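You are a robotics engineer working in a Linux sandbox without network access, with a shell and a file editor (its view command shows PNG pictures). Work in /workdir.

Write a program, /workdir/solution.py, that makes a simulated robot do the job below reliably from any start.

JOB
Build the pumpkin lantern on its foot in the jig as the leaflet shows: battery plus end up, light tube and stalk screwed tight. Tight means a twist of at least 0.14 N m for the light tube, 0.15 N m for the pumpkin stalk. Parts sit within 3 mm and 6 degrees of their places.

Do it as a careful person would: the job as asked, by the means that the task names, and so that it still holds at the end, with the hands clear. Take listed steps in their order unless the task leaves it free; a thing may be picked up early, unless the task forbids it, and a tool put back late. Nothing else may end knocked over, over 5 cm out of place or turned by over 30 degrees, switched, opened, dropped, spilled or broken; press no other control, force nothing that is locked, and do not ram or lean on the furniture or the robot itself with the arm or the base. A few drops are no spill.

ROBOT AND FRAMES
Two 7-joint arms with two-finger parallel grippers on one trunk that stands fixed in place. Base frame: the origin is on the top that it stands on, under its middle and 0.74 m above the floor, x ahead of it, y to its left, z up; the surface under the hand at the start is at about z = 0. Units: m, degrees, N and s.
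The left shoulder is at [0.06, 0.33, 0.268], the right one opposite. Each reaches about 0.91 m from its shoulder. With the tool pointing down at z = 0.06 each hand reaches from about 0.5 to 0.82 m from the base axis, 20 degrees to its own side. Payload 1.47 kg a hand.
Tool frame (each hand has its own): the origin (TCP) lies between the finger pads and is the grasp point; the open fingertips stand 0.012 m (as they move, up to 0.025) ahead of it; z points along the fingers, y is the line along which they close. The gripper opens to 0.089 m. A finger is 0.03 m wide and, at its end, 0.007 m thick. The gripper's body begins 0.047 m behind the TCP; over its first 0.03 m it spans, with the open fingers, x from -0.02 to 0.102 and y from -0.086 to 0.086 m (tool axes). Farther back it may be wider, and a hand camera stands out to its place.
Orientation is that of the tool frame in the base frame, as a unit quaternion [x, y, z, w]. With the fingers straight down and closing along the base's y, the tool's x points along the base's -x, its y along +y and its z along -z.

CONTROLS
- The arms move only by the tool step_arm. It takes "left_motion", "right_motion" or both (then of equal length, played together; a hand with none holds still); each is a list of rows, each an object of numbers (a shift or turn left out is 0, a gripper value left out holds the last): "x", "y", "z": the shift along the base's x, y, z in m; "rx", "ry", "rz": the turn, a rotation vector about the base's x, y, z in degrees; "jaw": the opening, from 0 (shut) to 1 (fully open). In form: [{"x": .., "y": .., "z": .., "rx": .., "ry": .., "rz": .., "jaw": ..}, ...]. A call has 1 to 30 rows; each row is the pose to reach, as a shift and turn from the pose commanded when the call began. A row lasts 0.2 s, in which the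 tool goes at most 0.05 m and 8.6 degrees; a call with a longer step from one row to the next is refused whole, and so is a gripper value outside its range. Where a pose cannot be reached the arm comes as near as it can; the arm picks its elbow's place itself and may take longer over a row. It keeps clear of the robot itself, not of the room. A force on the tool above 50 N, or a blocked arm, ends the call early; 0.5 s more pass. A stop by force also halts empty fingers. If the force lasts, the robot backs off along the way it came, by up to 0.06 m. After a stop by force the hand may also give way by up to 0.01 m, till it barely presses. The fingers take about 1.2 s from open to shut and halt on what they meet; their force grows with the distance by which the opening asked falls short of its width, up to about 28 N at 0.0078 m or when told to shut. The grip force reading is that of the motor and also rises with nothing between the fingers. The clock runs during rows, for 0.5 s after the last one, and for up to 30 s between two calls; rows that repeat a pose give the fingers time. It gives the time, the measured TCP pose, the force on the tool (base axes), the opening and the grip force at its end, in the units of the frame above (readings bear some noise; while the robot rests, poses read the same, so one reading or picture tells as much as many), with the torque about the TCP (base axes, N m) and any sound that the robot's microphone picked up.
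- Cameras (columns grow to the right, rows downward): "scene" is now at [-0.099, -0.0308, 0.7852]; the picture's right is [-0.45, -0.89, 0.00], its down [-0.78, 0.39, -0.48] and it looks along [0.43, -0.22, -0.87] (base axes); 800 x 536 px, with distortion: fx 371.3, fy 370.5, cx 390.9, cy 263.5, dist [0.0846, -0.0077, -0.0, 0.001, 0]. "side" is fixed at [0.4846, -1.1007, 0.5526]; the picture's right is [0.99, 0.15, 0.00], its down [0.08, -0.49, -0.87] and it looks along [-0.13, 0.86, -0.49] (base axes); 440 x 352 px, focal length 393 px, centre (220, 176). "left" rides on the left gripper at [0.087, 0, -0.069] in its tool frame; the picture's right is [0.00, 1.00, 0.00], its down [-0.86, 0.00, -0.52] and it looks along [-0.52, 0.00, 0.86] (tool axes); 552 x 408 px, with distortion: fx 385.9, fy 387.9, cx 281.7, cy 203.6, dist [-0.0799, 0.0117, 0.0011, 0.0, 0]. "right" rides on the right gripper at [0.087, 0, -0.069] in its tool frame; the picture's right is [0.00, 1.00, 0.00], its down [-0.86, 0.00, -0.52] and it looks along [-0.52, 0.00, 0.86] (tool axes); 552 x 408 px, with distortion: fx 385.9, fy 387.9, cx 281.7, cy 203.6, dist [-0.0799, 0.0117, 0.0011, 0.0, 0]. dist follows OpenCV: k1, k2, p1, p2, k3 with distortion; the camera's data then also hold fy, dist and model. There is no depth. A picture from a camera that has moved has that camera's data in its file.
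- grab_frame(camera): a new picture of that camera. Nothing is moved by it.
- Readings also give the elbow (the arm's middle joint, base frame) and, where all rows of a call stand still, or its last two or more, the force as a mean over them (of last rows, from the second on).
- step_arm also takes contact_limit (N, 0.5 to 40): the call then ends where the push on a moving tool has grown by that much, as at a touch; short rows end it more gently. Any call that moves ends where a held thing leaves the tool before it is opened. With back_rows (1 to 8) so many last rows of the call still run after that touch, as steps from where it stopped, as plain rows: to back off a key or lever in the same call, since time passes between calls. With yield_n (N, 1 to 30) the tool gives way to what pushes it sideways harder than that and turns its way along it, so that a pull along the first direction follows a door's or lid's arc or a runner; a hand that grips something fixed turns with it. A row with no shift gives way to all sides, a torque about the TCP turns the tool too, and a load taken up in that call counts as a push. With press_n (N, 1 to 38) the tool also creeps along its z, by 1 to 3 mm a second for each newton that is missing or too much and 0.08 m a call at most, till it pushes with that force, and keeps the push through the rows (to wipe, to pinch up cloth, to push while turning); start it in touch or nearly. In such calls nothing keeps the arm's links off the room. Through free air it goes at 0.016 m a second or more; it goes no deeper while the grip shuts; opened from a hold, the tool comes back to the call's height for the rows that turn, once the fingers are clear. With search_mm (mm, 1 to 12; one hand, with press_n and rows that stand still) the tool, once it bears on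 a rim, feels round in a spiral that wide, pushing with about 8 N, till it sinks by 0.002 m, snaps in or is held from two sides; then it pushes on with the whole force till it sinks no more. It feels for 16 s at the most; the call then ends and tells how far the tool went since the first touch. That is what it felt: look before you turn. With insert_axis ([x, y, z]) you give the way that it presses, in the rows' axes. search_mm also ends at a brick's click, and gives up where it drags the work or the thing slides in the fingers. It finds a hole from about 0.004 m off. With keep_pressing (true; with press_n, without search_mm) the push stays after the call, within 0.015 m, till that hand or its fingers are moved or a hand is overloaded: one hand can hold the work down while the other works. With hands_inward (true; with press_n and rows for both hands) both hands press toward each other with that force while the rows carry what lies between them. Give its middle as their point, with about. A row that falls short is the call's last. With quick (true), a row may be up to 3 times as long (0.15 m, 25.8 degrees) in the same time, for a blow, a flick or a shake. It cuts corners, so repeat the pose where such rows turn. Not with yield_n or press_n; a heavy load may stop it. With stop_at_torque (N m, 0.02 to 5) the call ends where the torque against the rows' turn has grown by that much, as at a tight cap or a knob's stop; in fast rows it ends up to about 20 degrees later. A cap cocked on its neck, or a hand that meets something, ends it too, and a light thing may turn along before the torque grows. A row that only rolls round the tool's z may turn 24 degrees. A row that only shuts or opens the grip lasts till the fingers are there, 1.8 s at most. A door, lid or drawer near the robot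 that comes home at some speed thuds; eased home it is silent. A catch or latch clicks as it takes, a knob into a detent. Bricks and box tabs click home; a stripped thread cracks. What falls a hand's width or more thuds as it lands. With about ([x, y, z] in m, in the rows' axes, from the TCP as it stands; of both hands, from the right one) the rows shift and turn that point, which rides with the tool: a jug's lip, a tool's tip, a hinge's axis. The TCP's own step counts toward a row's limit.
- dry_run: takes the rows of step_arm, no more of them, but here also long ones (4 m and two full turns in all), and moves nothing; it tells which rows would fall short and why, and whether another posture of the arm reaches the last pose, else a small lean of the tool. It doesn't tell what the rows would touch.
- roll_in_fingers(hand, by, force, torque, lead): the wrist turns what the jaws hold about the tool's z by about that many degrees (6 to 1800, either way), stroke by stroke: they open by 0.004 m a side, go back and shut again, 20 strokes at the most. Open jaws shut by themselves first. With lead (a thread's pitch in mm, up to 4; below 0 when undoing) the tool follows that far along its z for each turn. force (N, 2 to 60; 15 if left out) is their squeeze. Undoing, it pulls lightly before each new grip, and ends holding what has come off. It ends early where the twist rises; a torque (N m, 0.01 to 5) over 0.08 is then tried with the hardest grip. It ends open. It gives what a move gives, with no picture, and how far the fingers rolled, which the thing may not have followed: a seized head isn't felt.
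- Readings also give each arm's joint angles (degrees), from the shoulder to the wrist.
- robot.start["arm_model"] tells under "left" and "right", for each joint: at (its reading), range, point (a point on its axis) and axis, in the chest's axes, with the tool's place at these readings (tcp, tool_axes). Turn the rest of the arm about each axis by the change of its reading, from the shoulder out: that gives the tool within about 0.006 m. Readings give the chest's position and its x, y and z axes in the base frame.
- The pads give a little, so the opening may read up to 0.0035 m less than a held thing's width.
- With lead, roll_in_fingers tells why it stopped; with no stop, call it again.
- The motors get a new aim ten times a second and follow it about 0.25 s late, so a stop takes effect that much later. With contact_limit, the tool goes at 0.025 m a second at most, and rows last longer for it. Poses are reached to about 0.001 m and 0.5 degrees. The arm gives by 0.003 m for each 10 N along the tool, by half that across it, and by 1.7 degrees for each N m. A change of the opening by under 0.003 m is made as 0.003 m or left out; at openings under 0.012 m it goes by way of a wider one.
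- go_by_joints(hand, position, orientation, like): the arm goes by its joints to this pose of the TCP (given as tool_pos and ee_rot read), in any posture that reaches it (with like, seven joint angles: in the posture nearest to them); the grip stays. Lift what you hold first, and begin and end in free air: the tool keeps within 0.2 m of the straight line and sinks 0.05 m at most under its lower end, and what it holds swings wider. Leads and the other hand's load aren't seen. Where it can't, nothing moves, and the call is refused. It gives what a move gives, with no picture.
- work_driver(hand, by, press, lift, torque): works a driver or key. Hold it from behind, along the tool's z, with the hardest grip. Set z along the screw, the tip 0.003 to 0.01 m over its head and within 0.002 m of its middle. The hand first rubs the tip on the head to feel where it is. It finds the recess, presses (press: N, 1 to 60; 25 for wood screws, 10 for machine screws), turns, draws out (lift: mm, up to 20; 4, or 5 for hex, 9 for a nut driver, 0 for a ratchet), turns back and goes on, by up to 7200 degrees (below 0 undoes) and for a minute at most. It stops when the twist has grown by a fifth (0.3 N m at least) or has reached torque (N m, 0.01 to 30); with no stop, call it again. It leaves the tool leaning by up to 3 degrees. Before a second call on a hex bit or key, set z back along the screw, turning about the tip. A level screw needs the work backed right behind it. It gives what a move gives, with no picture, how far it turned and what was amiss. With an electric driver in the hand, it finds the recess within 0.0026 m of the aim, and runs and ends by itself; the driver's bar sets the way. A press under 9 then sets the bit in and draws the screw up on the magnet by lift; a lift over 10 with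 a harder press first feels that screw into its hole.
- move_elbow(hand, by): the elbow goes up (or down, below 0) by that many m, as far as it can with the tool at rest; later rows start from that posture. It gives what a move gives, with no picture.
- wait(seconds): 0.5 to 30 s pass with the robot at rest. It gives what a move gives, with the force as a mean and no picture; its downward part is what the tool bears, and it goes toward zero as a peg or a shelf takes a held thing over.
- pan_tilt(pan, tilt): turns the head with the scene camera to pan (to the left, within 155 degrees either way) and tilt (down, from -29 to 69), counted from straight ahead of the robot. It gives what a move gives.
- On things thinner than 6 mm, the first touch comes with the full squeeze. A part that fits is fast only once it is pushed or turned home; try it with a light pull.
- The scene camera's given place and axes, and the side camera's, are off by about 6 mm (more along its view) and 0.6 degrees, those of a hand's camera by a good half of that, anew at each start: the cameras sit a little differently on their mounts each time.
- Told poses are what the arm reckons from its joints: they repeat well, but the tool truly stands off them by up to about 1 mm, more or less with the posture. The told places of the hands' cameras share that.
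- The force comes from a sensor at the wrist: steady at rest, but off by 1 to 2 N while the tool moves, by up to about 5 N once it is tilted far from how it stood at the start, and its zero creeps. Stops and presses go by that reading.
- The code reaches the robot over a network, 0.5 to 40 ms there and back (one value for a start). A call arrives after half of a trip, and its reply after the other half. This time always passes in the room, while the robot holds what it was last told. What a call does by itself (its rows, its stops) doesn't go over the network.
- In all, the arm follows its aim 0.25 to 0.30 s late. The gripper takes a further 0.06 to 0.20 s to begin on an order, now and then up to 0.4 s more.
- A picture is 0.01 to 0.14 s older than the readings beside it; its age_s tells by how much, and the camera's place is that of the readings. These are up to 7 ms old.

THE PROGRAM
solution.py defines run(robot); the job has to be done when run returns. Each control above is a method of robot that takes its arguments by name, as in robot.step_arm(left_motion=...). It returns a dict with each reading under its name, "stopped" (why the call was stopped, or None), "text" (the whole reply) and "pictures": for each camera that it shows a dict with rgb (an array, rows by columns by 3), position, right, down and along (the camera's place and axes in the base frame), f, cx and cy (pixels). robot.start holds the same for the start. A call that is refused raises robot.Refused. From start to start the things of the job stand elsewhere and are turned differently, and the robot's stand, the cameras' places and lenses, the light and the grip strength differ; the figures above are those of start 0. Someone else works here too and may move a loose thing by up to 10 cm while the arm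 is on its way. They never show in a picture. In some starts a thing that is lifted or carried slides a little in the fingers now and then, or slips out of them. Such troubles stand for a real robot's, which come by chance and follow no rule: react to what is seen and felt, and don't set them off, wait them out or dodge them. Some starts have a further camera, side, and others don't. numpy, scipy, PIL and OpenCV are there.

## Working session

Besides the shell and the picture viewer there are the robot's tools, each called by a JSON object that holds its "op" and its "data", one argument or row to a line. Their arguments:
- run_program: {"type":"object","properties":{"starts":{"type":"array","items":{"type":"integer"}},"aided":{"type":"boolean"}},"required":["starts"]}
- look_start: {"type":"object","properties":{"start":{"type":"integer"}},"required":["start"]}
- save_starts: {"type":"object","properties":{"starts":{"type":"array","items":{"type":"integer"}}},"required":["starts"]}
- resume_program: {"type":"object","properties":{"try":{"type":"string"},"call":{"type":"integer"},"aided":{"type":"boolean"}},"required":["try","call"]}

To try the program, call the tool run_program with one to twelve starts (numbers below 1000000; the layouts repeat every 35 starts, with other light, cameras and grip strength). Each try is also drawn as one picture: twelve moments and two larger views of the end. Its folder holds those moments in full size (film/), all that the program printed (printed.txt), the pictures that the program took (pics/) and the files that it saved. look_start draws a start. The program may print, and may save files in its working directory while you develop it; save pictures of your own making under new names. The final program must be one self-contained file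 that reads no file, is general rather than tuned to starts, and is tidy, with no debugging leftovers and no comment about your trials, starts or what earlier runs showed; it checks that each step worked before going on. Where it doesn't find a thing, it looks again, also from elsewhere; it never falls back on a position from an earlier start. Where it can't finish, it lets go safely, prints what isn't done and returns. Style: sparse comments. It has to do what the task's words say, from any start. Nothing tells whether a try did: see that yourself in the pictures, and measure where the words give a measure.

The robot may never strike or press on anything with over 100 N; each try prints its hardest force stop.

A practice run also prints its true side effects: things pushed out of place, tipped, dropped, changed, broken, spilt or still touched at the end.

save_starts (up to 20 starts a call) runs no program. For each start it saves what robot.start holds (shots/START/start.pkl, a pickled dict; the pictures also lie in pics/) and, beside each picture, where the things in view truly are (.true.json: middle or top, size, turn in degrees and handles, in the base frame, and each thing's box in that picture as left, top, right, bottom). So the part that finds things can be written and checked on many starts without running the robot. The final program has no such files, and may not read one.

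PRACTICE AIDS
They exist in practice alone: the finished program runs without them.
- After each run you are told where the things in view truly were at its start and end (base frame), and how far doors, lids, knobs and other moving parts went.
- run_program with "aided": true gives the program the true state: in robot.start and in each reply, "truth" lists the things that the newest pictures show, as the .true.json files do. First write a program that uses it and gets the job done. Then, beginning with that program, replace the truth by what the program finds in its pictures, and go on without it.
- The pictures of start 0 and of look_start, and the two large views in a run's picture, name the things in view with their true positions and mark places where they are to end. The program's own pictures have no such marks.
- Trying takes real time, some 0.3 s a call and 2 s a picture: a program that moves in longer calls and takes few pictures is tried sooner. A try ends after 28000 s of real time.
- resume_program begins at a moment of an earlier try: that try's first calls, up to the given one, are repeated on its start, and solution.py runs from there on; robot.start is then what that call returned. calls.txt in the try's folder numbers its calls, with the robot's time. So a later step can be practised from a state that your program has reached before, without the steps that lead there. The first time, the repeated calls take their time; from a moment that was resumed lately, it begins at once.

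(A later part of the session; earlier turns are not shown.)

```bash
cd /workdir; ls; wc -l dev/*.py; cat solution.py; ls runs | tail -20
```

```text
dev
pics
runs
shots
solution.py
start0
tab.py
tab2.py
   128 dev/a_geom.py
   271 dev/b_arm.py
   122 dev/c_fit.py
   194 dev/d_see.py
     9 dev/data.py
     9 dev/devkit.py
    32 dev/drive.py
   212 dev/e_parts.py
    20 dev/ex.py
   161 dev/f_rig.py
    58 dev/fit_lobe.py
    61 dev/fit_parts.py
    44 dev/fit_rest.py
   205 dev/g_scene.py
   378 dev/h_hands.py
   107 dev/i_job.py
     5 dev/last.py
    11 dev/mont.py
    26 dev/t_cal.py
    32 dev/t_col.py
    19 dev/t_det.py
    18 dev/t_dim.py
    13 dev/t_ik.py
    17 dev/t_kin.py
    19 dev/t_lf.py
    19 dev/t_ov.py
    27 dev/t_ov2.py
    17 dev/t_plan.py
    12 dev/t_scene.py
     6 dev/truth.py
    15 dev/v_dist.py
    17 dev/v_log.py
    14 dev/v_miss.py
    10 dev/v_parts.py
  2308 total
import sys; sys.path.insert(0,'/workdir/dev')
from drive import *
def run(robot): drive(robot,['lobe']*3,'014_start13/tube2')
002_start1
004_start2
005_start2
006_start13
007_start13
009_start13
010_start1
010_start10
011_start12
011_start14
011_start2
011_start20
011_start25
011_start8
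012_start8
013_start13
014_start13
015_start13
```

```bash
cd /workdir/dev; cat a_geom.py b_arm.py
```

```text
"""Builds the pumpkin lantern: battery, light tube, six lobes, crown, leaf, stalk."""
import cv2
import numpy as np
from scipy.interpolate import CubicSpline
from scipy.spatial import cKDTree
from scipy.spatial.transform import Rotation

LOG = []  # DBG
HANDS = ("left", "right")
OTHER = {"left": "right", "right": "left"}
EX, EY, EZ = np.eye(3)
FAR = 9.0


# ---------------------------------------------------------------- geometry

def unit(v):
    v = np.asarray(v, float)
    return v / np.maximum(np.linalg.norm(v, axis=-1, keepdims=True), 1e-12)


def turn(axis, degrees):
    return Rotation.from_rotvec(unit(axis) * np.radians(degrees)).as_matrix()


def rotvec(R):
    return Rotation.from_matrix(R).as_rotvec()


def frame(p=(0, 0, 0), R=np.eye(3)):
    T = np.eye(4)
    T[:3, :3], T[:3, 3] = R, p
    return T


def inv(T):
    return frame(-T[:3, :3].T @ T[:3, 3], T[:3, :3].T)


def apply(T, points):
    return np.asarray(points, float) @ T[:3, :3].T + T[:3, 3]


def shifted(T, by):
    return frame(T[:3, 3] + by, T[:3, :3])


def twist(d):
    return frame(d[:3], Rotation.from_rotvec(d[3:]).as_matrix())


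def axes(z, x):
    """The rotation with this z axis and its x axis nearest to x."""
    z = unit(z)
    x = unit(x - z * (z @ x))
    return np.column_stack([x, np.cross(z, x), z])


def heading(degrees):
    return np.array([np.cos(np.radians(degrees)), np.sin(np.radians(degrees)), 0.0])


def bearing(v):
    return np.degrees(np.arctan2(v[1], v[0]))


def angle(a, b):
    return np.degrees(np.arccos(np.clip(unit(a) @ unit(b), -1, 1)))


def wrap(degrees, period=360.0):
    return (degrees + period / 2) % period - period / 2


def gap(A, B):
    """Distance in m and angle in degrees between two poses."""
    return np.linalg.norm(A[:3, 3] - B[:3, 3]), np.degrees(np.linalg.norm(rotvec(A[:3, :3].T @ B[:3, :3])))


def blend(A, B, s):
    part = Rotation.from_rotvec(s * rotvec(B[:3, :3] @ A[:3, :3].T)).as_matrix()
    return frame(A[:3, 3] + s * (B[:3, 3] - A[:3, 3]), part @ A[:3, :3])


class Picture:
    """A camera picture with its pose. Depth is the distance to the known things that may hide a part."""

    def __init__(self, data):
        self.rgb = np.ascontiguousarray(data["rgb"])
        self.hand = self.tool = self.tone = None
        along = np.asarray(data["along"], float)
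        self.told = frame(data["position"], axes(along, np.asarray(data["right"], float)))
        self.pose = self.told
        self.focal = np.array([data["f"], data.get("fy", data["f"])])
        self.centre = np.array([data["cx"], data["cy"]])
        self.dist = np.array(data.get("dist", np.zeros(5)), float)
        self.size = np.array(self.rgb.shape[1::-1])
        self.depth = np.full(self.rgb.shape[:2], FAR, np.float32)
        self.cache = {}

    @property
    def hidden(self):
        return (self.depth < FAR).astype(np.uint8)

    def lens(self, local):
        xy = local[..., :2] / np.maximum(local[..., 2:], 1e-3)
        k1, k2, p1, p2, k3 = self.dist
        x, y = xy[..., 0], xy[..., 1]
        r2 = np.minimum(x * x + y * y, 3.0)
        radial = 1 + r2 * (k1 + r2 * (k2 + r2 * k3))
        bent = np.stack([x * radial + 2 * p1 * x * y + p2 * (r2 + 2 * x * x),
                         y * radial + p1 * (r2 + 2 * y * y) + 2 * p2 * x * y], -1)
        return bent * self.focal + self.centre - 0.5

    def project(self, points):
        return self.lens(apply(inv(self.pose), points))

    def rays(self, pixels):
        K = np.array([[self.focal[0], 0, self.centre[0] - 0.5], [0, self.focal[1], self.centre[1] - 0.5], [0, 0, 1]])
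        xy = cv2.undistortPoints(np.asarray(pixels, float).reshape(-1, 1, 2), K, self.dist)[:, 0]
        return unit(np.column_stack([xy, np.ones(len(xy))]) @ self.pose[:3, :3].T)

    def on_plane(self, pixels, z):
        d = self.rays(pixels)
        return self.pose[:3, 3] + d * ((z - self.pose[2, 3]) / np.minimum(d[:, 2:], -1e-3))

    def inside(self, pixels, margin=0):
        return np.all((pixels >= margin) & (pixels <= self.size - 1 - margin), axis=-1)
from a_geom import *
#<<<


# ---------------------------------------------------------------- arm model

# Spheres round the links: link, centre from the shoulder with the arm straight up, radius.
LINK_SPHERES = np.array([
    [0, 0, 0, -0.245, 0.066], [0, 0, 0, -0.18, 0.056], [0, 0, 0, -0.12, 0.056],
    [1, 0, 0, -0.06, 0.058], [1, 0, 0.005, 0, 0.066],
    [2, 0, 0.075, 0, 0.066], [2, 0, 0.07, 0.06, 0.06], [2, 0, 0.035, 0.12, 0.06], [2, 0, 0, 0.18, 0.054],
    [3, 0.015, 0, 0.235, 0.054], [3, 0.0525, 0, 0.293, 0.06],
    [4, 0.0525, -0.07, 0.293, 0.058], [4, 0.01, -0.06, 0.33, 0.056], [4, -0.025, -0.035, 0.37, 0.056],
    [4, -0.025, 0, 0.39, 0.052], [4, -0.025, 0, 0.44, 0.048],
    [5, -0.025, 0, 0.49, 0.048], [5, -0.025, -0.025, 0.54, 0.048], [5, -0.025, -0.045, 0.59, 0.044],
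    [5, -0.025, -0.045, 0.6355, 0.046],
    [6, -0.025, 0.01, 0.6355, 0.048], [6, -0.065, 0, 0.645, 0.046], [6, -0.101, 0, 0.62, 0.048],
    [6, -0.101, 0, 0.675, 0.046]])
OPEN = 0.089


def finger_reach(width):
    """How far the fingertips stand ahead of the TCP at this opening."""
    return np.sqrt(0.055 ** 2 - (width / 2 - 0.009) ** 2) - 0.030


def hand_boxes(width):
    """Lower and upper corners of boxes round the gripper in the tool frame; the fingertips come first."""
    tip, half = finger_reach(width), width / 2
    side = [([-0.015, half, tip - 0.03], [0.015, half + 0.0075, tip]),
            ([-0.017, half - 0.002, tip - 0.068], [0.017, half + 0.021, tip - 0.03]),
            ([-0.012, 0.02, -0.095], [0.012, 0.054 + 0.74 * half, tip - 0.062])]
    boxes = []
    for lo, hi in side:
        boxes += [(lo, hi), ([lo[0], -hi[1], lo[2]], [hi[0], -lo[1], hi[2]])]
    boxes += [([-0.027, -0.052, -0.10], [0.027, 0.052, -0.047]), ([-0.038, -0.052, -0.19], [0.038, 0.052, -0.10]),
              ([-0.058, -0.018, -0.123], [-0.03, 0.018, -0.083]), ([0.068, -0.016, -0.102], [0.104, 0.016, -0.066]),
              ([0.03, -0.01, -0.13], [0.075, 0.01, -0.09])]
    return np.array(boxes)


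class Arm:
    """Forward and inverse kinematics, for many joint vectors (radians) at once."""

    def __init__(self, model, chest):
        points, spin = np.array(model["point"]) + chest, unit(model["axis"])
        T, self.points, self.spin = np.eye(4), [], []
        for p, a, at in zip(points, spin, model["at"]):
            self.points.append(apply(T, p))
            self.spin.append(T[:3, :3] @ a)
            R = turn(a, -at)
            T = T @ frame(p - R @ p, R)
        self.points, self.spin = np.array(self.points), np.array(self.spin)
        self.rest = T @ frame(np.array(model["tcp"]) + chest, np.array(model["tool_axes"]).T)
        self.shoulder = self.points[0]
        self.low, self.high = np.radians(np.array(model["range"]) + [4, -4]).T
        self.cross = np.array([np.cross(np.eye(3), a) for a in self.spin])
        self.link = LINK_SPHERES[:, 0].astype(int)
        self.centres = LINK_SPHERES[:, 1:4] * [1, -np.sign(self.shoulder[1]), 1] + self.shoulder
        self.radii = LINK_SPHERES[:, 4]

    def links(self, q):
        s, c = np.sin(q)[..., None, None], np.cos(q)[..., None, None]
        R = np.eye(3) + s * self.cross + (1 - c) * (self.cross @ self.cross)
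        step = np.zeros(q.shape + (4, 4))
        step[..., :3, :3], step[..., 3, 3] = R, 1
        step[..., :3, 3] = self.points - (R @ self.points[..., None])[..., 0]
        out = np.empty((len(q), 8, 4, 4))
        out[:, 0] = np.eye(4)
        for i in range(7):
            out[:, i + 1] = out[:, i] @ step[:, i]
        return out

    def tool(self, q):
        return self.links(np.atleast_2d(q))[:, 7] @ self.rest

    def spheres(self, links):
        T = links[:, self.link]
        return (T[..., :3, :3] @ self.centres[..., None])[..., 0] + T[..., :3, 3]

    def jacobian(self, links):
        T = links[:, 7] @ self.rest
        R = links[:, :7, :3, :3]
        spin = (R @ self.spin[..., None])[..., 0]
        points = (R @ self.points[..., None])[..., 0] + links[:, :7, :3, 3]
        J = np.concatenate([np.cross(spin, T[:, None, :3, 3] - points), 0.3 * spin], 2)
        return T, J.transpose(0, 2, 1)

    def solve(self, goals, q, swivel=None, rounds=12):
        """Joints that reach the goals from q, and which of them do; swivel draws the third joint to a value."""
        q = np.array(q, float)
        for k in range(rounds + 1):
            T, J = self.jacobian(self.links(q))
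            spin = Rotation.from_matrix(goals[:, :3, :3] @ T[:, :3, :3].transpose(0, 2, 1)).as_rotvec()
            error = np.hstack([goals[:, :3, 3] - T[:, :3, 3], 0.3 * spin])
            size = np.linalg.norm(error, axis=1)
            if k == rounds:
                return q, size < 5e-4
            drift = np.zeros_like(q)
            if swivel is not None and k < rounds - 4:
                drift = 0.5 * (np.maximum(self.low + 0.3 - q, 0) - np.maximum(q - self.high + 0.3, 0))
                drift[:, 2] += 0.5 * np.clip(swivel - q[:, 2], -0.6, 0.6)
            error *= np.minimum(1, 0.2 / np.maximum(size, 1e-9))[:, None]
            damped = J @ J.transpose(0, 2, 1) + np.eye(6) * (1e-5 + 0.01 * np.minimum(size, 0.2))[:, None, None]
            step = J.transpose(0, 2, 1) @ np.linalg.solve(damped, error[..., None] - J @ drift[..., None])
            q += step[..., 0] + drift
            if swivel is not None:
                q[:, 4::2] = wrap(q[:, 4::2], 2 * np.pi)
            free = q[:, 6].copy()
            q = np.clip(q, self.low, self.high)
            if swivel is not None and k < rounds - 4:
                q[:, 6] = free

    def postures(self, goals):
        """Several postures for each goal: the joints, and the index of the goal that each reaches."""
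        goals = np.asarray(goals)
        seeds = np.radians([[0, 0], [0, 100], [0, -100], [45, 0], [-45, 0], [90, 0], [-90, 0]])
        index = np.repeat(np.arange(len(goals)), len(seeds))
        swivel, roll = np.tile(seeds, (len(goals), 1)).T
        goals = goals[index]
        wrist = goals[:, :3, 3] - 0.25 * goals[:, :3, 2] - self.shoulder
        q = np.tile(np.radians([0.0, 5, 0, 100, 0, 70, 0]), (len(goals), 1))
        q[:, 0] = np.arctan2(wrist[:, 1], wrist[:, 0]) * self.spin[0, 2] - 0.8 * swivel
        q[:, 2], q[:, 4] = swivel, roll
        left = self.tool(q)[:, :3, :3].transpose(0, 2, 1) @ goals[:, :3, :3]
        q[:, 6] = np.arctan2(left[:, 1, 0] - left[:, 0, 1], left[:, 0, 0] + left[:, 1, 1]) * self.spin[6, 2]
        q, good = self.solve(goals, q, swivel, 22)
        return q[good], index[good]

    def strain(self, q):
        """Low for upright postures far from joint limits and singularities."""
        ease = np.linalg.svd(self.jacobian(self.links(q))[1], compute_uv=False)[:, -1]
        limit = np.maximum(0.35 - np.minimum(q - self.low, self.high - q), 0) / 0.35
        return (0.35 * q[:, 2] ** 2 + 0.1 * q[:, 4] ** 2 + 1.5 * (limit ** 2).sum(1)
                + 4 * (np.maximum(0.09 - ease, 0) / 0.09) ** 2 + np.maximum(-q[:, 1] - 0.9, 0))


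def box_points(lo, hi, step):
    """Points on the faces of a box."""
    ticks = [np.linspace(a, b, int(np.ceil((b - a) / step)) + 1) for a, b in zip(lo, hi)]
    grid = np.stack(np.meshgrid(*ticks), -1).reshape(-1, 3)
    return grid[np.any(np.isclose(grid, lo) | np.isclose(grid, hi), axis=1)]


def box_corners(boxes):
    pick = np.array([[i, j, k] for i in (0, 1) for j in (0, 1) for k in (0, 1)])
    return boxes[:, pick, np.arange(3)]


def box_distance(points, boxes):
    out = np.full(len(points), np.inf)
    for lo, hi in boxes:
        d = np.maximum(lo - points, points - hi)
        out = np.minimum(out, np.sqrt((np.maximum(d, 0) ** 2).sum(1)) + np.minimum(d.max(1), 0))
    return out


def hand_points(width, step=0.012):
    return np.vstack([box_points(lo, hi, step) for lo, hi in hand_boxes(width)])


def mast_points():
    rings = [[r * np.cos(a), r * np.sin(a), z] for a in np.linspace(0, 2 * np.pi, 30)
             for r, z in ((0.054, 0.005), (0.054, 0.02), (0.054, 0.035), (0.04, 0.055), (0.035, 0.075))]
    pole = box_points([-0.02, -0.02, 0.11], [0.02, 0.02, 0.72], 0.02)
    pole[:, 0] -= (pole[:, 2] - 0.11) * 0.246
    return np.vstack([rings, box_points([-0.112, -0.028, 0.088], [0.077, 0.028, 0.115], 0.01), pole,
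                      box_points([-0.21, -0.07, 0.72], [-0.04, 0.07, 0.9], 0.03)])


class Space:
    """What one arm has to keep clear of. Slack is the room left beyond the margins, in m."""

    def __init__(self, arm, points, balls, walls, width, load=None, margin=0.02, floor=0.08):
        self.arm, self.points, self.balls, self.walls = arm, points, balls, walls
        self.tree = cKDTree(points)
        self.boxes, self.load, self.margin, self.floor = hand_boxes(width), load, margin, floor
        self.corners = box_corners(self.boxes).reshape(-1, 3)
        if load is not None:
            self.corners = np.vstack([self.corners, load])

    def near_hand(self, tools, points, radii):
        """Distance from the gripper to the nearest of these spheres, up to about 0.03 m."""
        middle = tools[:, :3, 3] - 0.075 * tools[:, :3, 2]
        square = (points ** 2).sum(1) - 2 * middle @ points.T + (middle ** 2).sum(1)[:, None]
        i, j = np.nonzero(square < (0.16 + radii) ** 2)
        local = np.einsum("nk,nkj->nj", points[j] - tools[i, :3, 3], tools[i, :3, :3])
        near = np.all(abs(local - [0.023, 0, -0.082]) < [0.111, 0.117, 0.138] + radii[j, None], axis=1)
        out = np.full(len(tools), 0.03)
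        np.minimum.at(out, i[near], box_distance(local[near], self.boxes) - radii[j[near]])
        return out

    def hand_slack(self, tools):
        tools = np.asarray(tools)
        corners = self.corners @ tools[:, :3, :3].transpose(0, 2, 1) + tools[:, None, :3, 3]
        slack = [self.near_hand(tools, self.points, np.zeros(len(self.points))) - self.margin,
                 self.near_hand(tools, self.balls[:, :3], self.balls[:, 3]) - 0.015,
                 corners[..., 2].min(1) - self.floor]
        slack += [(corners @ normal).min(1) - offset for normal, offset in self.walls]
        if self.load is not None:
            load = corners[:, -len(self.load):]
            slack.append(self.tree.query(load, distance_upper_bound=0.05)[0].min(1) - self.margin)
            slack.append((np.linalg.norm(load[:, :, None] - self.balls[:, :3], axis=3) - self.balls[:, 3]).min((1, 2)) - 0.01)
        return np.min(slack, axis=0)

    def slack(self, q):
        arm = self.arm
        links = arm.links(np.atleast_2d(q))
        tools, centres = links[:, 7] @ arm.rest, arm.spheres(links)
        moving, radii = centres[:, arm.link >= 2], arm.radii[arm.link >= 2]
        slack = [self.hand_slack(tools), (moving[..., 2] - radii).min(1) - 0.04,
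                 (self.tree.query(moving, distance_upper_bound=0.12)[0] - radii).min(1) - 0.018,
                 (np.linalg.norm(moving[:, :, None] - self.balls[:, :3], axis=3)
                  - radii[:, None] - self.balls[:, 3]).min((1, 2)) - 0.02]
        slack += [(moving @ normal - radii).min(1) - offset for normal, offset in self.walls]
        low, high = arm.link <= 2, arm.link >= 5
        slack.append((np.linalg.norm(centres[:, high, None] - centres[:, None, low], axis=3)
                      - arm.radii[high, None] - arm.radii[low]).min((1, 2)) - 0.008)
        own = arm.link <= 4
        local = (centres[:, own] - tools[:, None, :3, 3]) @ tools[:, :3, :3]
        reach = box_distance(local.reshape(-1, 3), self.boxes).reshape(len(tools), -1)
        if self.load is not None:
            reach = np.minimum(reach, np.linalg.norm(local[:, :, None] - self.load, axis=3).min(2))
        slack.append((reach - arm.radii[own]).min(1) - 0.012)
        return np.min(slack, axis=0)

    def route(self, start, goal, rng, plain=True):
        """Joint waypoints from start to goal, or None. Plain ways, straight or over the top, are tried first."""
        ends = self.slack(np.array([start, goal]))

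        def free_part(a, b):
            q = np.linspace(a, b, int(np.abs(b - a).max() / 0.035) + 2)
            near = [np.abs(q - end).max(1) < 0.35 for end in (start, goal)]
            allowed = np.minimum(near[0] * min(ends[0], 0), near[1] * min(ends[1], 0)) - 0.003
            bad = np.flatnonzero(self.slack(q) < allowed)
            return (True, b) if not len(bad) else (False, q[max(bad[0] - 2, 0)])

        def shortened(path):
            out, i = [], 0
            while i < len(path) - 1:
                i = next((j for j in range(len(path) - 1, i, -1) if free_part(path[i], path[j])[0]), None)
                if i is None:
                    return None
                out.append(path[i])
            return out

        for lift in (0, 0.06, 0.12, 0.2) if plain else ():
            q = np.linspace(start, goal, 3)
            tools = self.arm.tool(q)
            tools[:, 2, 3] = np.maximum(tools[:, 2, 3], tools[::2, 2, 3].min()) + lift
            path = shortened([start, *self.arm.solve(tools, q)[0], goal])
            if path:
                return path
        trees = [[[start]], [[goal]]]
        for k in range(300):
            this, that = trees[k % 2], trees[1 - k % 2]
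            aim = start + rng.uniform(-0.1, 1.1) * (goal - start) + rng.normal(size=7) * (0.3 + k / 300)
            aim[1] -= 0.25
            aim = np.clip(aim, self.arm.low, self.arm.high)
            way = min(this, key=lambda w: np.linalg.norm(w[-1] - aim))
            node = free_part(way[-1], aim)[1]
            if np.abs(node - way[-1]).max() < 0.05:
                continue
            this.append(way + [node])
            back = min(that, key=lambda w: np.linalg.norm(w[-1] - node))
            joined, last = free_part(back[-1], node)
            that.append(back + [last])
            if joined:
                path = (this[-1] + back[::-1])[::1 - 2 * (k % 2)]
                return shortened(path) or path[1:]
        return None
```

```bash
cd /workdir/dev; cat c_fit.py d_see.py
```

```text
from b_arm import *
#<<<


# ---------------------------------------------------------------- fitting models to pictures

class Shape:
    """A solid made of lofts; each loft is a stack of convex rings (stations, points, 3)."""

    def __init__(self, lofts):
        self.vertices = np.vstack([loft.reshape(-1, 3) for loft in lofts])
        self.slices, faces, first = [], [], 0
        for loft in lofts:
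            n, m = loft.shape[:2]
            index = first + np.arange(n * m).reshape(n, m)
            self.slices += [index[i:i + 2].ravel() for i in range(n - 1)]
            after = np.roll(index, -1, 1)
            faces += list(np.stack([index[:-1], after[:-1], after[1:], index[1:]], -1).reshape(-1, 4))
            faces += [index[0, ::-1], index[-1]]
            first += n * m
        self.normals = unit([np.cross(self.vertices[f], self.vertices[np.roll(f, -1)]).sum(0) for f in faces])
        sides = {}
        for k, f in enumerate(faces):
            for a, b in zip(f, np.roll(f, -1)):
                sides.setdefault((min(a, b), max(a, b)), []).append(k)
        self.edges, self.sides = np.array(list(sides)), np.array(list(sides.values()))
        self.faces = faces

    def surface(self, step):
        """Points about a step apart on the surface, with their normals."""
        points, normals = [], []
        for face, normal in zip(self.faces, self.normals):
            corners = self.vertices[face]
            n = int(np.ptp(corners, axis=0).max() / step) + 1
            u, v = (g.reshape(-1, 1, 1) for g in np.meshgrid(*[(np.arange(n) + 0.5) / n] * 2))
            rim = corners + u * (np.roll(corners, -1, 0) - corners)
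            points.append((rim + v ** 2 * (corners.mean(0) - rim)).reshape(-1, 3))
            normals.append(np.tile(normal, (len(points[-1]), 1)))
        points, normals = np.vstack(points), np.vstack(normals)
        keep = spread(points, step)
        return points[keep], normals[keep]

    def mask(self, pic, T, scale=1):
        local = apply(inv(pic.pose) @ T, self.vertices)
        out = np.zeros(pic.size[::-1] * scale, np.uint8)
        if local[:, 2].min() > 0.01:
            px = np.round(((pic.lens(local) + 0.5) * scale - 0.5) * 16).astype(np.int32)
            for s in self.slices:
                cv2.fillConvexPoly(out, cv2.convexHull(px[s]), 1, shift=4)
        return out

    def outline(self, pic, T, step=0.002):
        """Points on the outer contour in the shape's frame, and their outward normals in the picture."""
        eye = apply(inv(T), pic.pose[:3, 3])
        a, b = self.vertices[self.edges].transpose(1, 0, 2)
        facing = np.einsum("esk,ek->es", self.normals[self.sides], eye - (a + b) / 2) > 0
        rim = np.flatnonzero(facing[:, 0] != facing[:, 1])
        count = np.maximum(1, np.round(np.linalg.norm(b - a, axis=1)[rim] / step)).astype(int)
        share = ((np.arange(count.sum()) - np.repeat(count.cumsum() - count, count) + 0.5) / np.repeat(count, count))[:, None]
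        rim = np.repeat(rim, count)
        points = a[rim] + share * (b - a)[rim]
        px, normal = edge_normals(pic, T, points, (b - a)[rim])
        mask = self.mask(pic, T, 2)
        ahead, behind = (sample(mask, (px + s * 1.2 * normal) * 2 + 0.5) > 0 for s in (1, -1))
        normal[ahead] *= -1
        keep = (ahead != behind) & pic.inside(px, 4)
        return points[keep], normal[keep]


def spread(points, step):
    """Indices of points that lie at least a step apart, the outermost first."""
    tree, free, keep = cKDTree(points), np.ones(len(points), bool), []
    for i in np.argsort(-np.linalg.norm(points - points.mean(0), axis=1)):
        if free[i]:
            keep.append(i)
            free[tree.query_ball_point(points[i], step)] = False
    return keep


def edge_normals(pic, T, points, along):
    px = pic.project(apply(T, points))
    tangent = unit(pic.project(apply(T, points + 1e-4 * unit(along))) - px)
    return px, tangent[:, ::-1] * [1, -1]


def sample(image, px):
    px = np.asarray(px, np.float32)
    flat = px.reshape(len(px), -1, 2)
    out = cv2.remap(image, flat[..., 0], flat[..., 1], cv2.INTER_LINEAR, borderMode=cv2.BORDER_REPLICATE)
    return out.reshape(px.shape[:-1] + image.shape[2:])


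def find_edges(image, px, normal, reach):
    """Offsets along the normals to the strongest edge, and its strength.

    In a plain image only a falling edge counts; in a colour image any change does."""
    t = np.arange(-reach - 1, reach + 1.01, 0.5)
    side = normal[:, None, ::-1] * [1, -1]
    line = px[:, None] + t[:, None] * normal[:, None]
    profile = sum(sample(image, line + s * side) for s in (-0.7, 0, 0.7)) / 3
    change = profile[:, :-2] - profile[:, 2:]
    change = np.linalg.norm(change, axis=2) if change.ndim == 3 else change
    t = t[1:-1]
    peak = (change[:, 1:-1] >= change[:, :-2]) & (change[:, 1:-1] >= change[:, 2:])
    best = np.argmax(peak * change[:, 1:-1] * (1 - 0.5 * (t[1:-1] / reach) ** 2), 1) + 1
    row = np.arange(len(px))
    left, mid, right = (change[row, best + k] for k in (-1, 0, 1))
    fine = np.clip(0.5 * (left - right) / np.minimum(left - 2 * mid + right, -1e-6), -0.5, 0.5)
    return t[best] + 0.5 * fine, mid * peak[row, best - 1]


def solve(residuals, sigma, offset, scale, rounds=4):
    """Robust Gauss-Newton on pixel residuals, with a prior that pulls offset + x to zero."""
    x, sigma = np.zeros(len(sigma)), np.asarray(sigma, float)
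    r = residuals(x)
    J = np.column_stack([(residuals(d) - r) / 1e-5 for d in np.eye(len(x)) * 1e-5])
    for _ in range(rounds):
        e = r + J @ x
        w = 1 / (1 + (e / scale) ** 2) ** 2 / scale ** 2 / 4
        H = J.T @ (J * w[:, None]) + np.diag(sigma ** -2)
        x = x - np.linalg.solve(H, J.T @ (w * e) + (offset + x) / sigma ** 2)
    return x, r + J @ x, H
from c_fit import *
#<<<


# ---------------------------------------------------------------- colours

def pixel_grid(pic, step):
    return np.stack(np.meshgrid(*[np.arange(step // 2, n, step) for n in pic.size]), -1).reshape(-1, 2)


def table_tone(pic):
    """The colour of the bare top in this picture, or None if too little of it shows."""
    grid = pixel_grid(pic, 8)
    c = cv2.blur(pic.rgb, (5, 5))[grid[:, 1], grid[:, 0]] + 1.0
    x, y, _ = pic.on_plane(grid, 0).T
    grey = ((x > 0) & (x < 0.8) & (abs(y) < 0.6) & (c.min(1) > 0.72 * c.max(1)) & (c[:, 1] > 50) & (c.max(1) < 215)
            & (pic.hidden[grid[:, 1], grid[:, 0]] == 0))
    return np.median(c[grey] / c[grey, 1:2], 0) * np.median(c[grey, 1]) if grey.sum() > 150 else None


def closed(mask, size):
    return cv2.morphologyEx(mask.astype(np.uint8), cv2.MORPH_CLOSE, cv2.getStructuringElement(cv2.MORPH_ELLIPSE, (size, size)))


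def colour(pic, name):
    """The mask of one colour class, after balancing white on the top."""
    if "hsv" not in pic.cache:
        smooth = (cv2.GaussianBlur(pic.rgb.astype(np.float32), (0, 0), 0.8) + 1) / pic.tone.astype(np.float32)
        pic.cache["hsv"] = cv2.split(cv2.cvtColor(smooth, cv2.COLOR_RGB2HSV))
    if name not in pic.cache:
        h, s, v = pic.cache["hsv"]
        rules = {
            "orange": lambda: (h > 6) & (h < 29) & ((s > 0.64) & (v > 0.5) | (s > 0.45) & (v > 1.25)),
            "brown": lambda: (h > 12) & (h < 30.5) & (s > 0.3) & (s < 0.68) & (v < 1.15),
            "wood": lambda: (h > 30.5) & (h < 44) & (s > 0.27) & (s < 0.62) & (v > 0.75),
            "lime": lambda: (h > 68) & (h < 99) & (s > 0.38),
            "green": lambda: (h > 99) & (h < 140) & (s > 0.22),
            "cream": lambda: (s < 0.25) & (v > 1.36) | (v > 0.55) & (s > 0.09) & (s < 0.33) & (h > 24) & (h < 65),
            "blue": lambda: closed((h > 205) & (h < 255) & (s > 0.2) & (v > 0.22), 9),
            "gold": lambda: closed((h > 26) & (h < 52) & (s > 0.3), 7),
            "black": lambda: (s < 0.3) & (v < 0.68)}
        pic.cache[name] = rules[name]().astype(np.float32)
    return pic.cache[name]


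def light(pic):
    """The picture in linear light, where a blurred edge stays in its place."""
    if "light" not in pic.cache:
        pic.cache["light"] = (((pic.rgb + 1.0) / pic.tone) ** 2.2).astype(np.float32)
    return pic.cache["light"]


def hull_mask(pic, points):
    local = apply(inv(pic.pose), points)
    ahead = local[:, 2] > 0.35 * np.linalg.norm(local, axis=1)
    mask = np.zeros(pic.size[::-1], np.uint8)
    if ahead.sum() > 2:
        cv2.fillConvexPoly(mask, cv2.convexHull(np.round(pic.lens(local[ahead])).astype(np.int32)), 1)
    return mask


def grown(mask, size):
    return cv2.dilate(mask, np.ones((size, size), np.uint8))


def block(pic, points, mask=None):
    """Enters the hull of these points, or a mask of them, in the picture's depth."""
    where = grown(hull_mask(pic, points) if mask is None else mask, 7) > 0
    pic.depth[where] = np.minimum(pic.depth[where], np.linalg.norm(points - pic.pose[:3, 3], axis=1).min())


def block_boxes(pic, T, boxes):
    eye = apply(inv(T), pic.pose[:3, 3])
    for lo, hi in boxes:
        y, x = np.nonzero(hull_mask(pic, apply(T, box_points(lo, hi, 0.015)))[::2, ::2])
        if len(x):
            rays = pic.rays(np.column_stack([2 * x, 2 * y])) @ T[:3, :3] + 1e-9
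            depth = np.full(pic.depth.shape, FAR, np.float32)
            depth[2 * y, 2 * x] = np.minimum((lo - eye) / rays, (hi - eye) / rays).max(1)
            pic.depth = np.minimum(pic.depth, cv2.erode(depth, np.ones((5, 5), np.uint8)))


# ---------------------------------------------------------------- leaflet and foot

BOARD = np.array([[-0.21, -0.096, 0.002], [0.21, -0.096, 0.002], [0.21, 0.056, 0.264], [-0.21, 0.056, 0.264]])
FOOT_TOP, NECK_TOP, FOOT_FLAT, SLOT_RADIUS = 0.018, 0.032, 0.046, 0.031


def flat(x, y, yaw, z=0.0):
    return frame((x, y, z), turn(EZ, yaw))


def along_edges(corners, n):
    """Points along a closed polygon, and the direction of the edge at each."""
    step = np.roll(corners, -1, 0) - corners
    share = (np.arange(n)[:, None, None] + 0.5) / n
    return (corners + share * step).reshape(-1, 3), np.tile(unit(step), (n, 1))


def leaflet_points():
    share = np.linspace(0, 1, 24)[:, None, None]
    front = np.linspace(BOARD[0], BOARD[1], 32) + share * (BOARD[3] - BOARD[0])
    back = np.linspace(BOARD[3], BOARD[2], 16) + share[::2] * [0, 0.04, -0.264]
    return np.vstack([front.reshape(-1, 3), back.reshape(-1, 3), box_points([-0.21, -0.096, 0], [0.21, 0.096, 0], 0.02)])


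def find_leaflet(pic, near=None):
    """The pose of the leaflet, whose rim is brighter than what lies round it, and that contrast."""
    bright = np.log(cv2.GaussianBlur((pic.rgb / pic.tone).min(2).astype(np.float32), (0, 0), 1.2) + 0.05)
    bright[pic.hidden > 0] = np.nan
    bright = cv2.copyMakeBorder(bright[1:-1, 1:-1], 1, 1, 1, 1, cv2.BORDER_CONSTANT, value=np.nan)
    rim, along = along_edges(BOARD, 12)
    inward = np.cross(unit(np.cross(BOARD[1] - BOARD[0], BOARD[3] - BOARD[0])), along)
    best, span = (np.array([0.55, 0, -90.0]), [0.36, 0.52, 66]) if near is None else (near, [0.12, 0.12, 18])
    for step, spin in ((0.02, 6), (0.006, 2), (0.002, 0.5)):
        xy = np.stack(np.meshgrid(*[c + np.arange(-s, s + 1e-6, step) for c, s in zip(best[:2], span)], [0]), -1)
        xy, found = xy.reshape(-1, 1, 3), []
        for yaw in best[2] + np.arange(-span[2], span[2] + 1e-6, spin):
            a, b = (sample(bright, pic.project(xy + (rim + s * (0.7 * step + 0.003) * inward) @ turn(EZ, yaw).T))
                    for s in (1, -1))
            score = np.nansum(np.clip(a - np.maximum(b, 0.05), -0.1, 0.25), 1) / len(rim)
            found.append((score.max(), *xy[score.argmax(), 0, :2], yaw))
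        contrast, *best = max(found)
        span = [1.5 * step, 1.5 * step, 1.5 * spin]
    return np.array(best), contrast


def top_view(pic, image, centre, reach, step, z):
    ticks = np.arange(-reach, reach + step / 2, step)
    points = np.stack(np.meshgrid(centre[0] + ticks, centre[1] + ticks, [z]), -1)[:, :, 0]
    px = pic.project(points)
    return sample(image * (pic.hidden == 0), px) * pic.inside(px), points


def find_foot(pic, centre, reach):
    """A first pose of the foot, a dark disc within six wooden blocks, and how well it matches."""
    step = 0.002
    dark, points = top_view(pic, colour(pic, "black"), centre, reach + 0.07, step, 0.016)
    wood = top_view(pic, colour(pic, "wood"), centre, reach + 0.07, step, 0.016)[0]
    x, y = np.meshgrid(*[np.arange(-35, 36) * step] * 2)
    disc = (np.hypot(x, y) < 0.044).astype(np.float32)
    dark = cv2.filter2D(dark, -1, disc / disc.sum())
    found = []
    for yaw in np.arange(0, 60, 3.0):
        a = np.radians(wrap(np.degrees(np.arctan2(y, x)) - yaw, 60))
        blocks = ((abs(np.hypot(x, y) * np.cos(a) - 0.054) < 0.007) & (abs(np.hypot(x, y) * np.sin(a)) < 0.015))
        score = dark * cv2.filter2D(wood, -1, (blocks / blocks.sum()).astype(np.float32))
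        found.append((score.max(), *points.reshape(-1, 3)[score.argmax(), :2], yaw))
    score, *best = max(found)
    return flat(*best), score


def foot_edges(pic, T):
    """Points on the foot's rim and slots, with normals that point from light to dark."""
    corners = np.array([heading(30 + 60 * k) for k in range(6)]) * FOOT_FLAT / np.cos(np.pi / 6) + FOOT_TOP * EZ
    points, along = along_edges(corners, 14)
    inward = np.cross(EZ, along)
    sheer = (inward * unit(apply(inv(T), pic.pose[:3, 3]) - points)).sum(1) > -0.01
    parts = [(points[sheer], along[sheer])]
    slot = np.array([[1, -1, 0], [1, 1, 0], [-1, 1, 0], [-1, -1, 0]]) * [0.0043, 0.0063, 0] + [SLOT_RADIUS, 0, FOOT_TOP]
    parts += [along_edges(slot @ turn(EZ, 60 * k).T, 3) for k in range(6)]
    points, along = (np.vstack(p) for p in zip(*parts))
    px, normal = edge_normals(pic, T, points, along)
    normal *= np.sign(((pic.project(apply(T, points + 1e-3 * np.cross(EZ, along))) - px) * normal).sum(1))[:, None]
    keep = pic.inside(px, 6) & (sample(pic.hidden, px) == 0)
    return points[keep], px[keep], normal[keep]


def fit_foot(pics, T, mount=None, reaches=(6, 4, 2.5, 1.5, 1.5)):
    """Refines the foot's pose and, if given, the correction of the camera's mount. Also gives the share that fits."""
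    drift = np.zeros(6)
    sigma = np.r_[0.02, 0.02, 2e-4, 1e-3, 1e-3, 0.1, np.repeat([0.004, 0.006], 3) * (1e-5 if mount is None else 1)]
    for reach in reaches:
        seen = []
        for pic in pics:
            points, px, normal = foot_edges(pic, T)
            if len(points):
                offset, strength = find_edges(light(pic)[..., 1] ** 0.7, px, normal, reach)
                seen.append((pic, *[v[strength > 0.012] for v in (points, normal, px + offset[:, None] * normal)]))
        if sum(len(s[1]) for s in seen) < 20:
            return T, mount, 0.0

        def residuals(x):
            return np.concatenate([((pic.lens(apply(inv(pic.pose @ twist(x[6:])) @ T @ twist(x[:6]), points)) - at)
                                    * normal).sum(1) for pic, points, normal, at in seen])

        lean = rotvec(turn(EZ, -bearing(T[:3, 0])) @ T[:3, :3])
        x, left, _ = solve(residuals, sigma, np.r_[0, 0, T[2, 3], lean[:2], 0, drift], max(0.35, reach / 3))
        T = T @ twist(x[:6])
        if mount is not None:
            mount, drift = mount @ twist(x[6:]), drift + x[6:]
            for pic in pics:
                pic.pose = pic.told @ mount
    return T, mount, np.mean(abs(left) < 0.8)
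```

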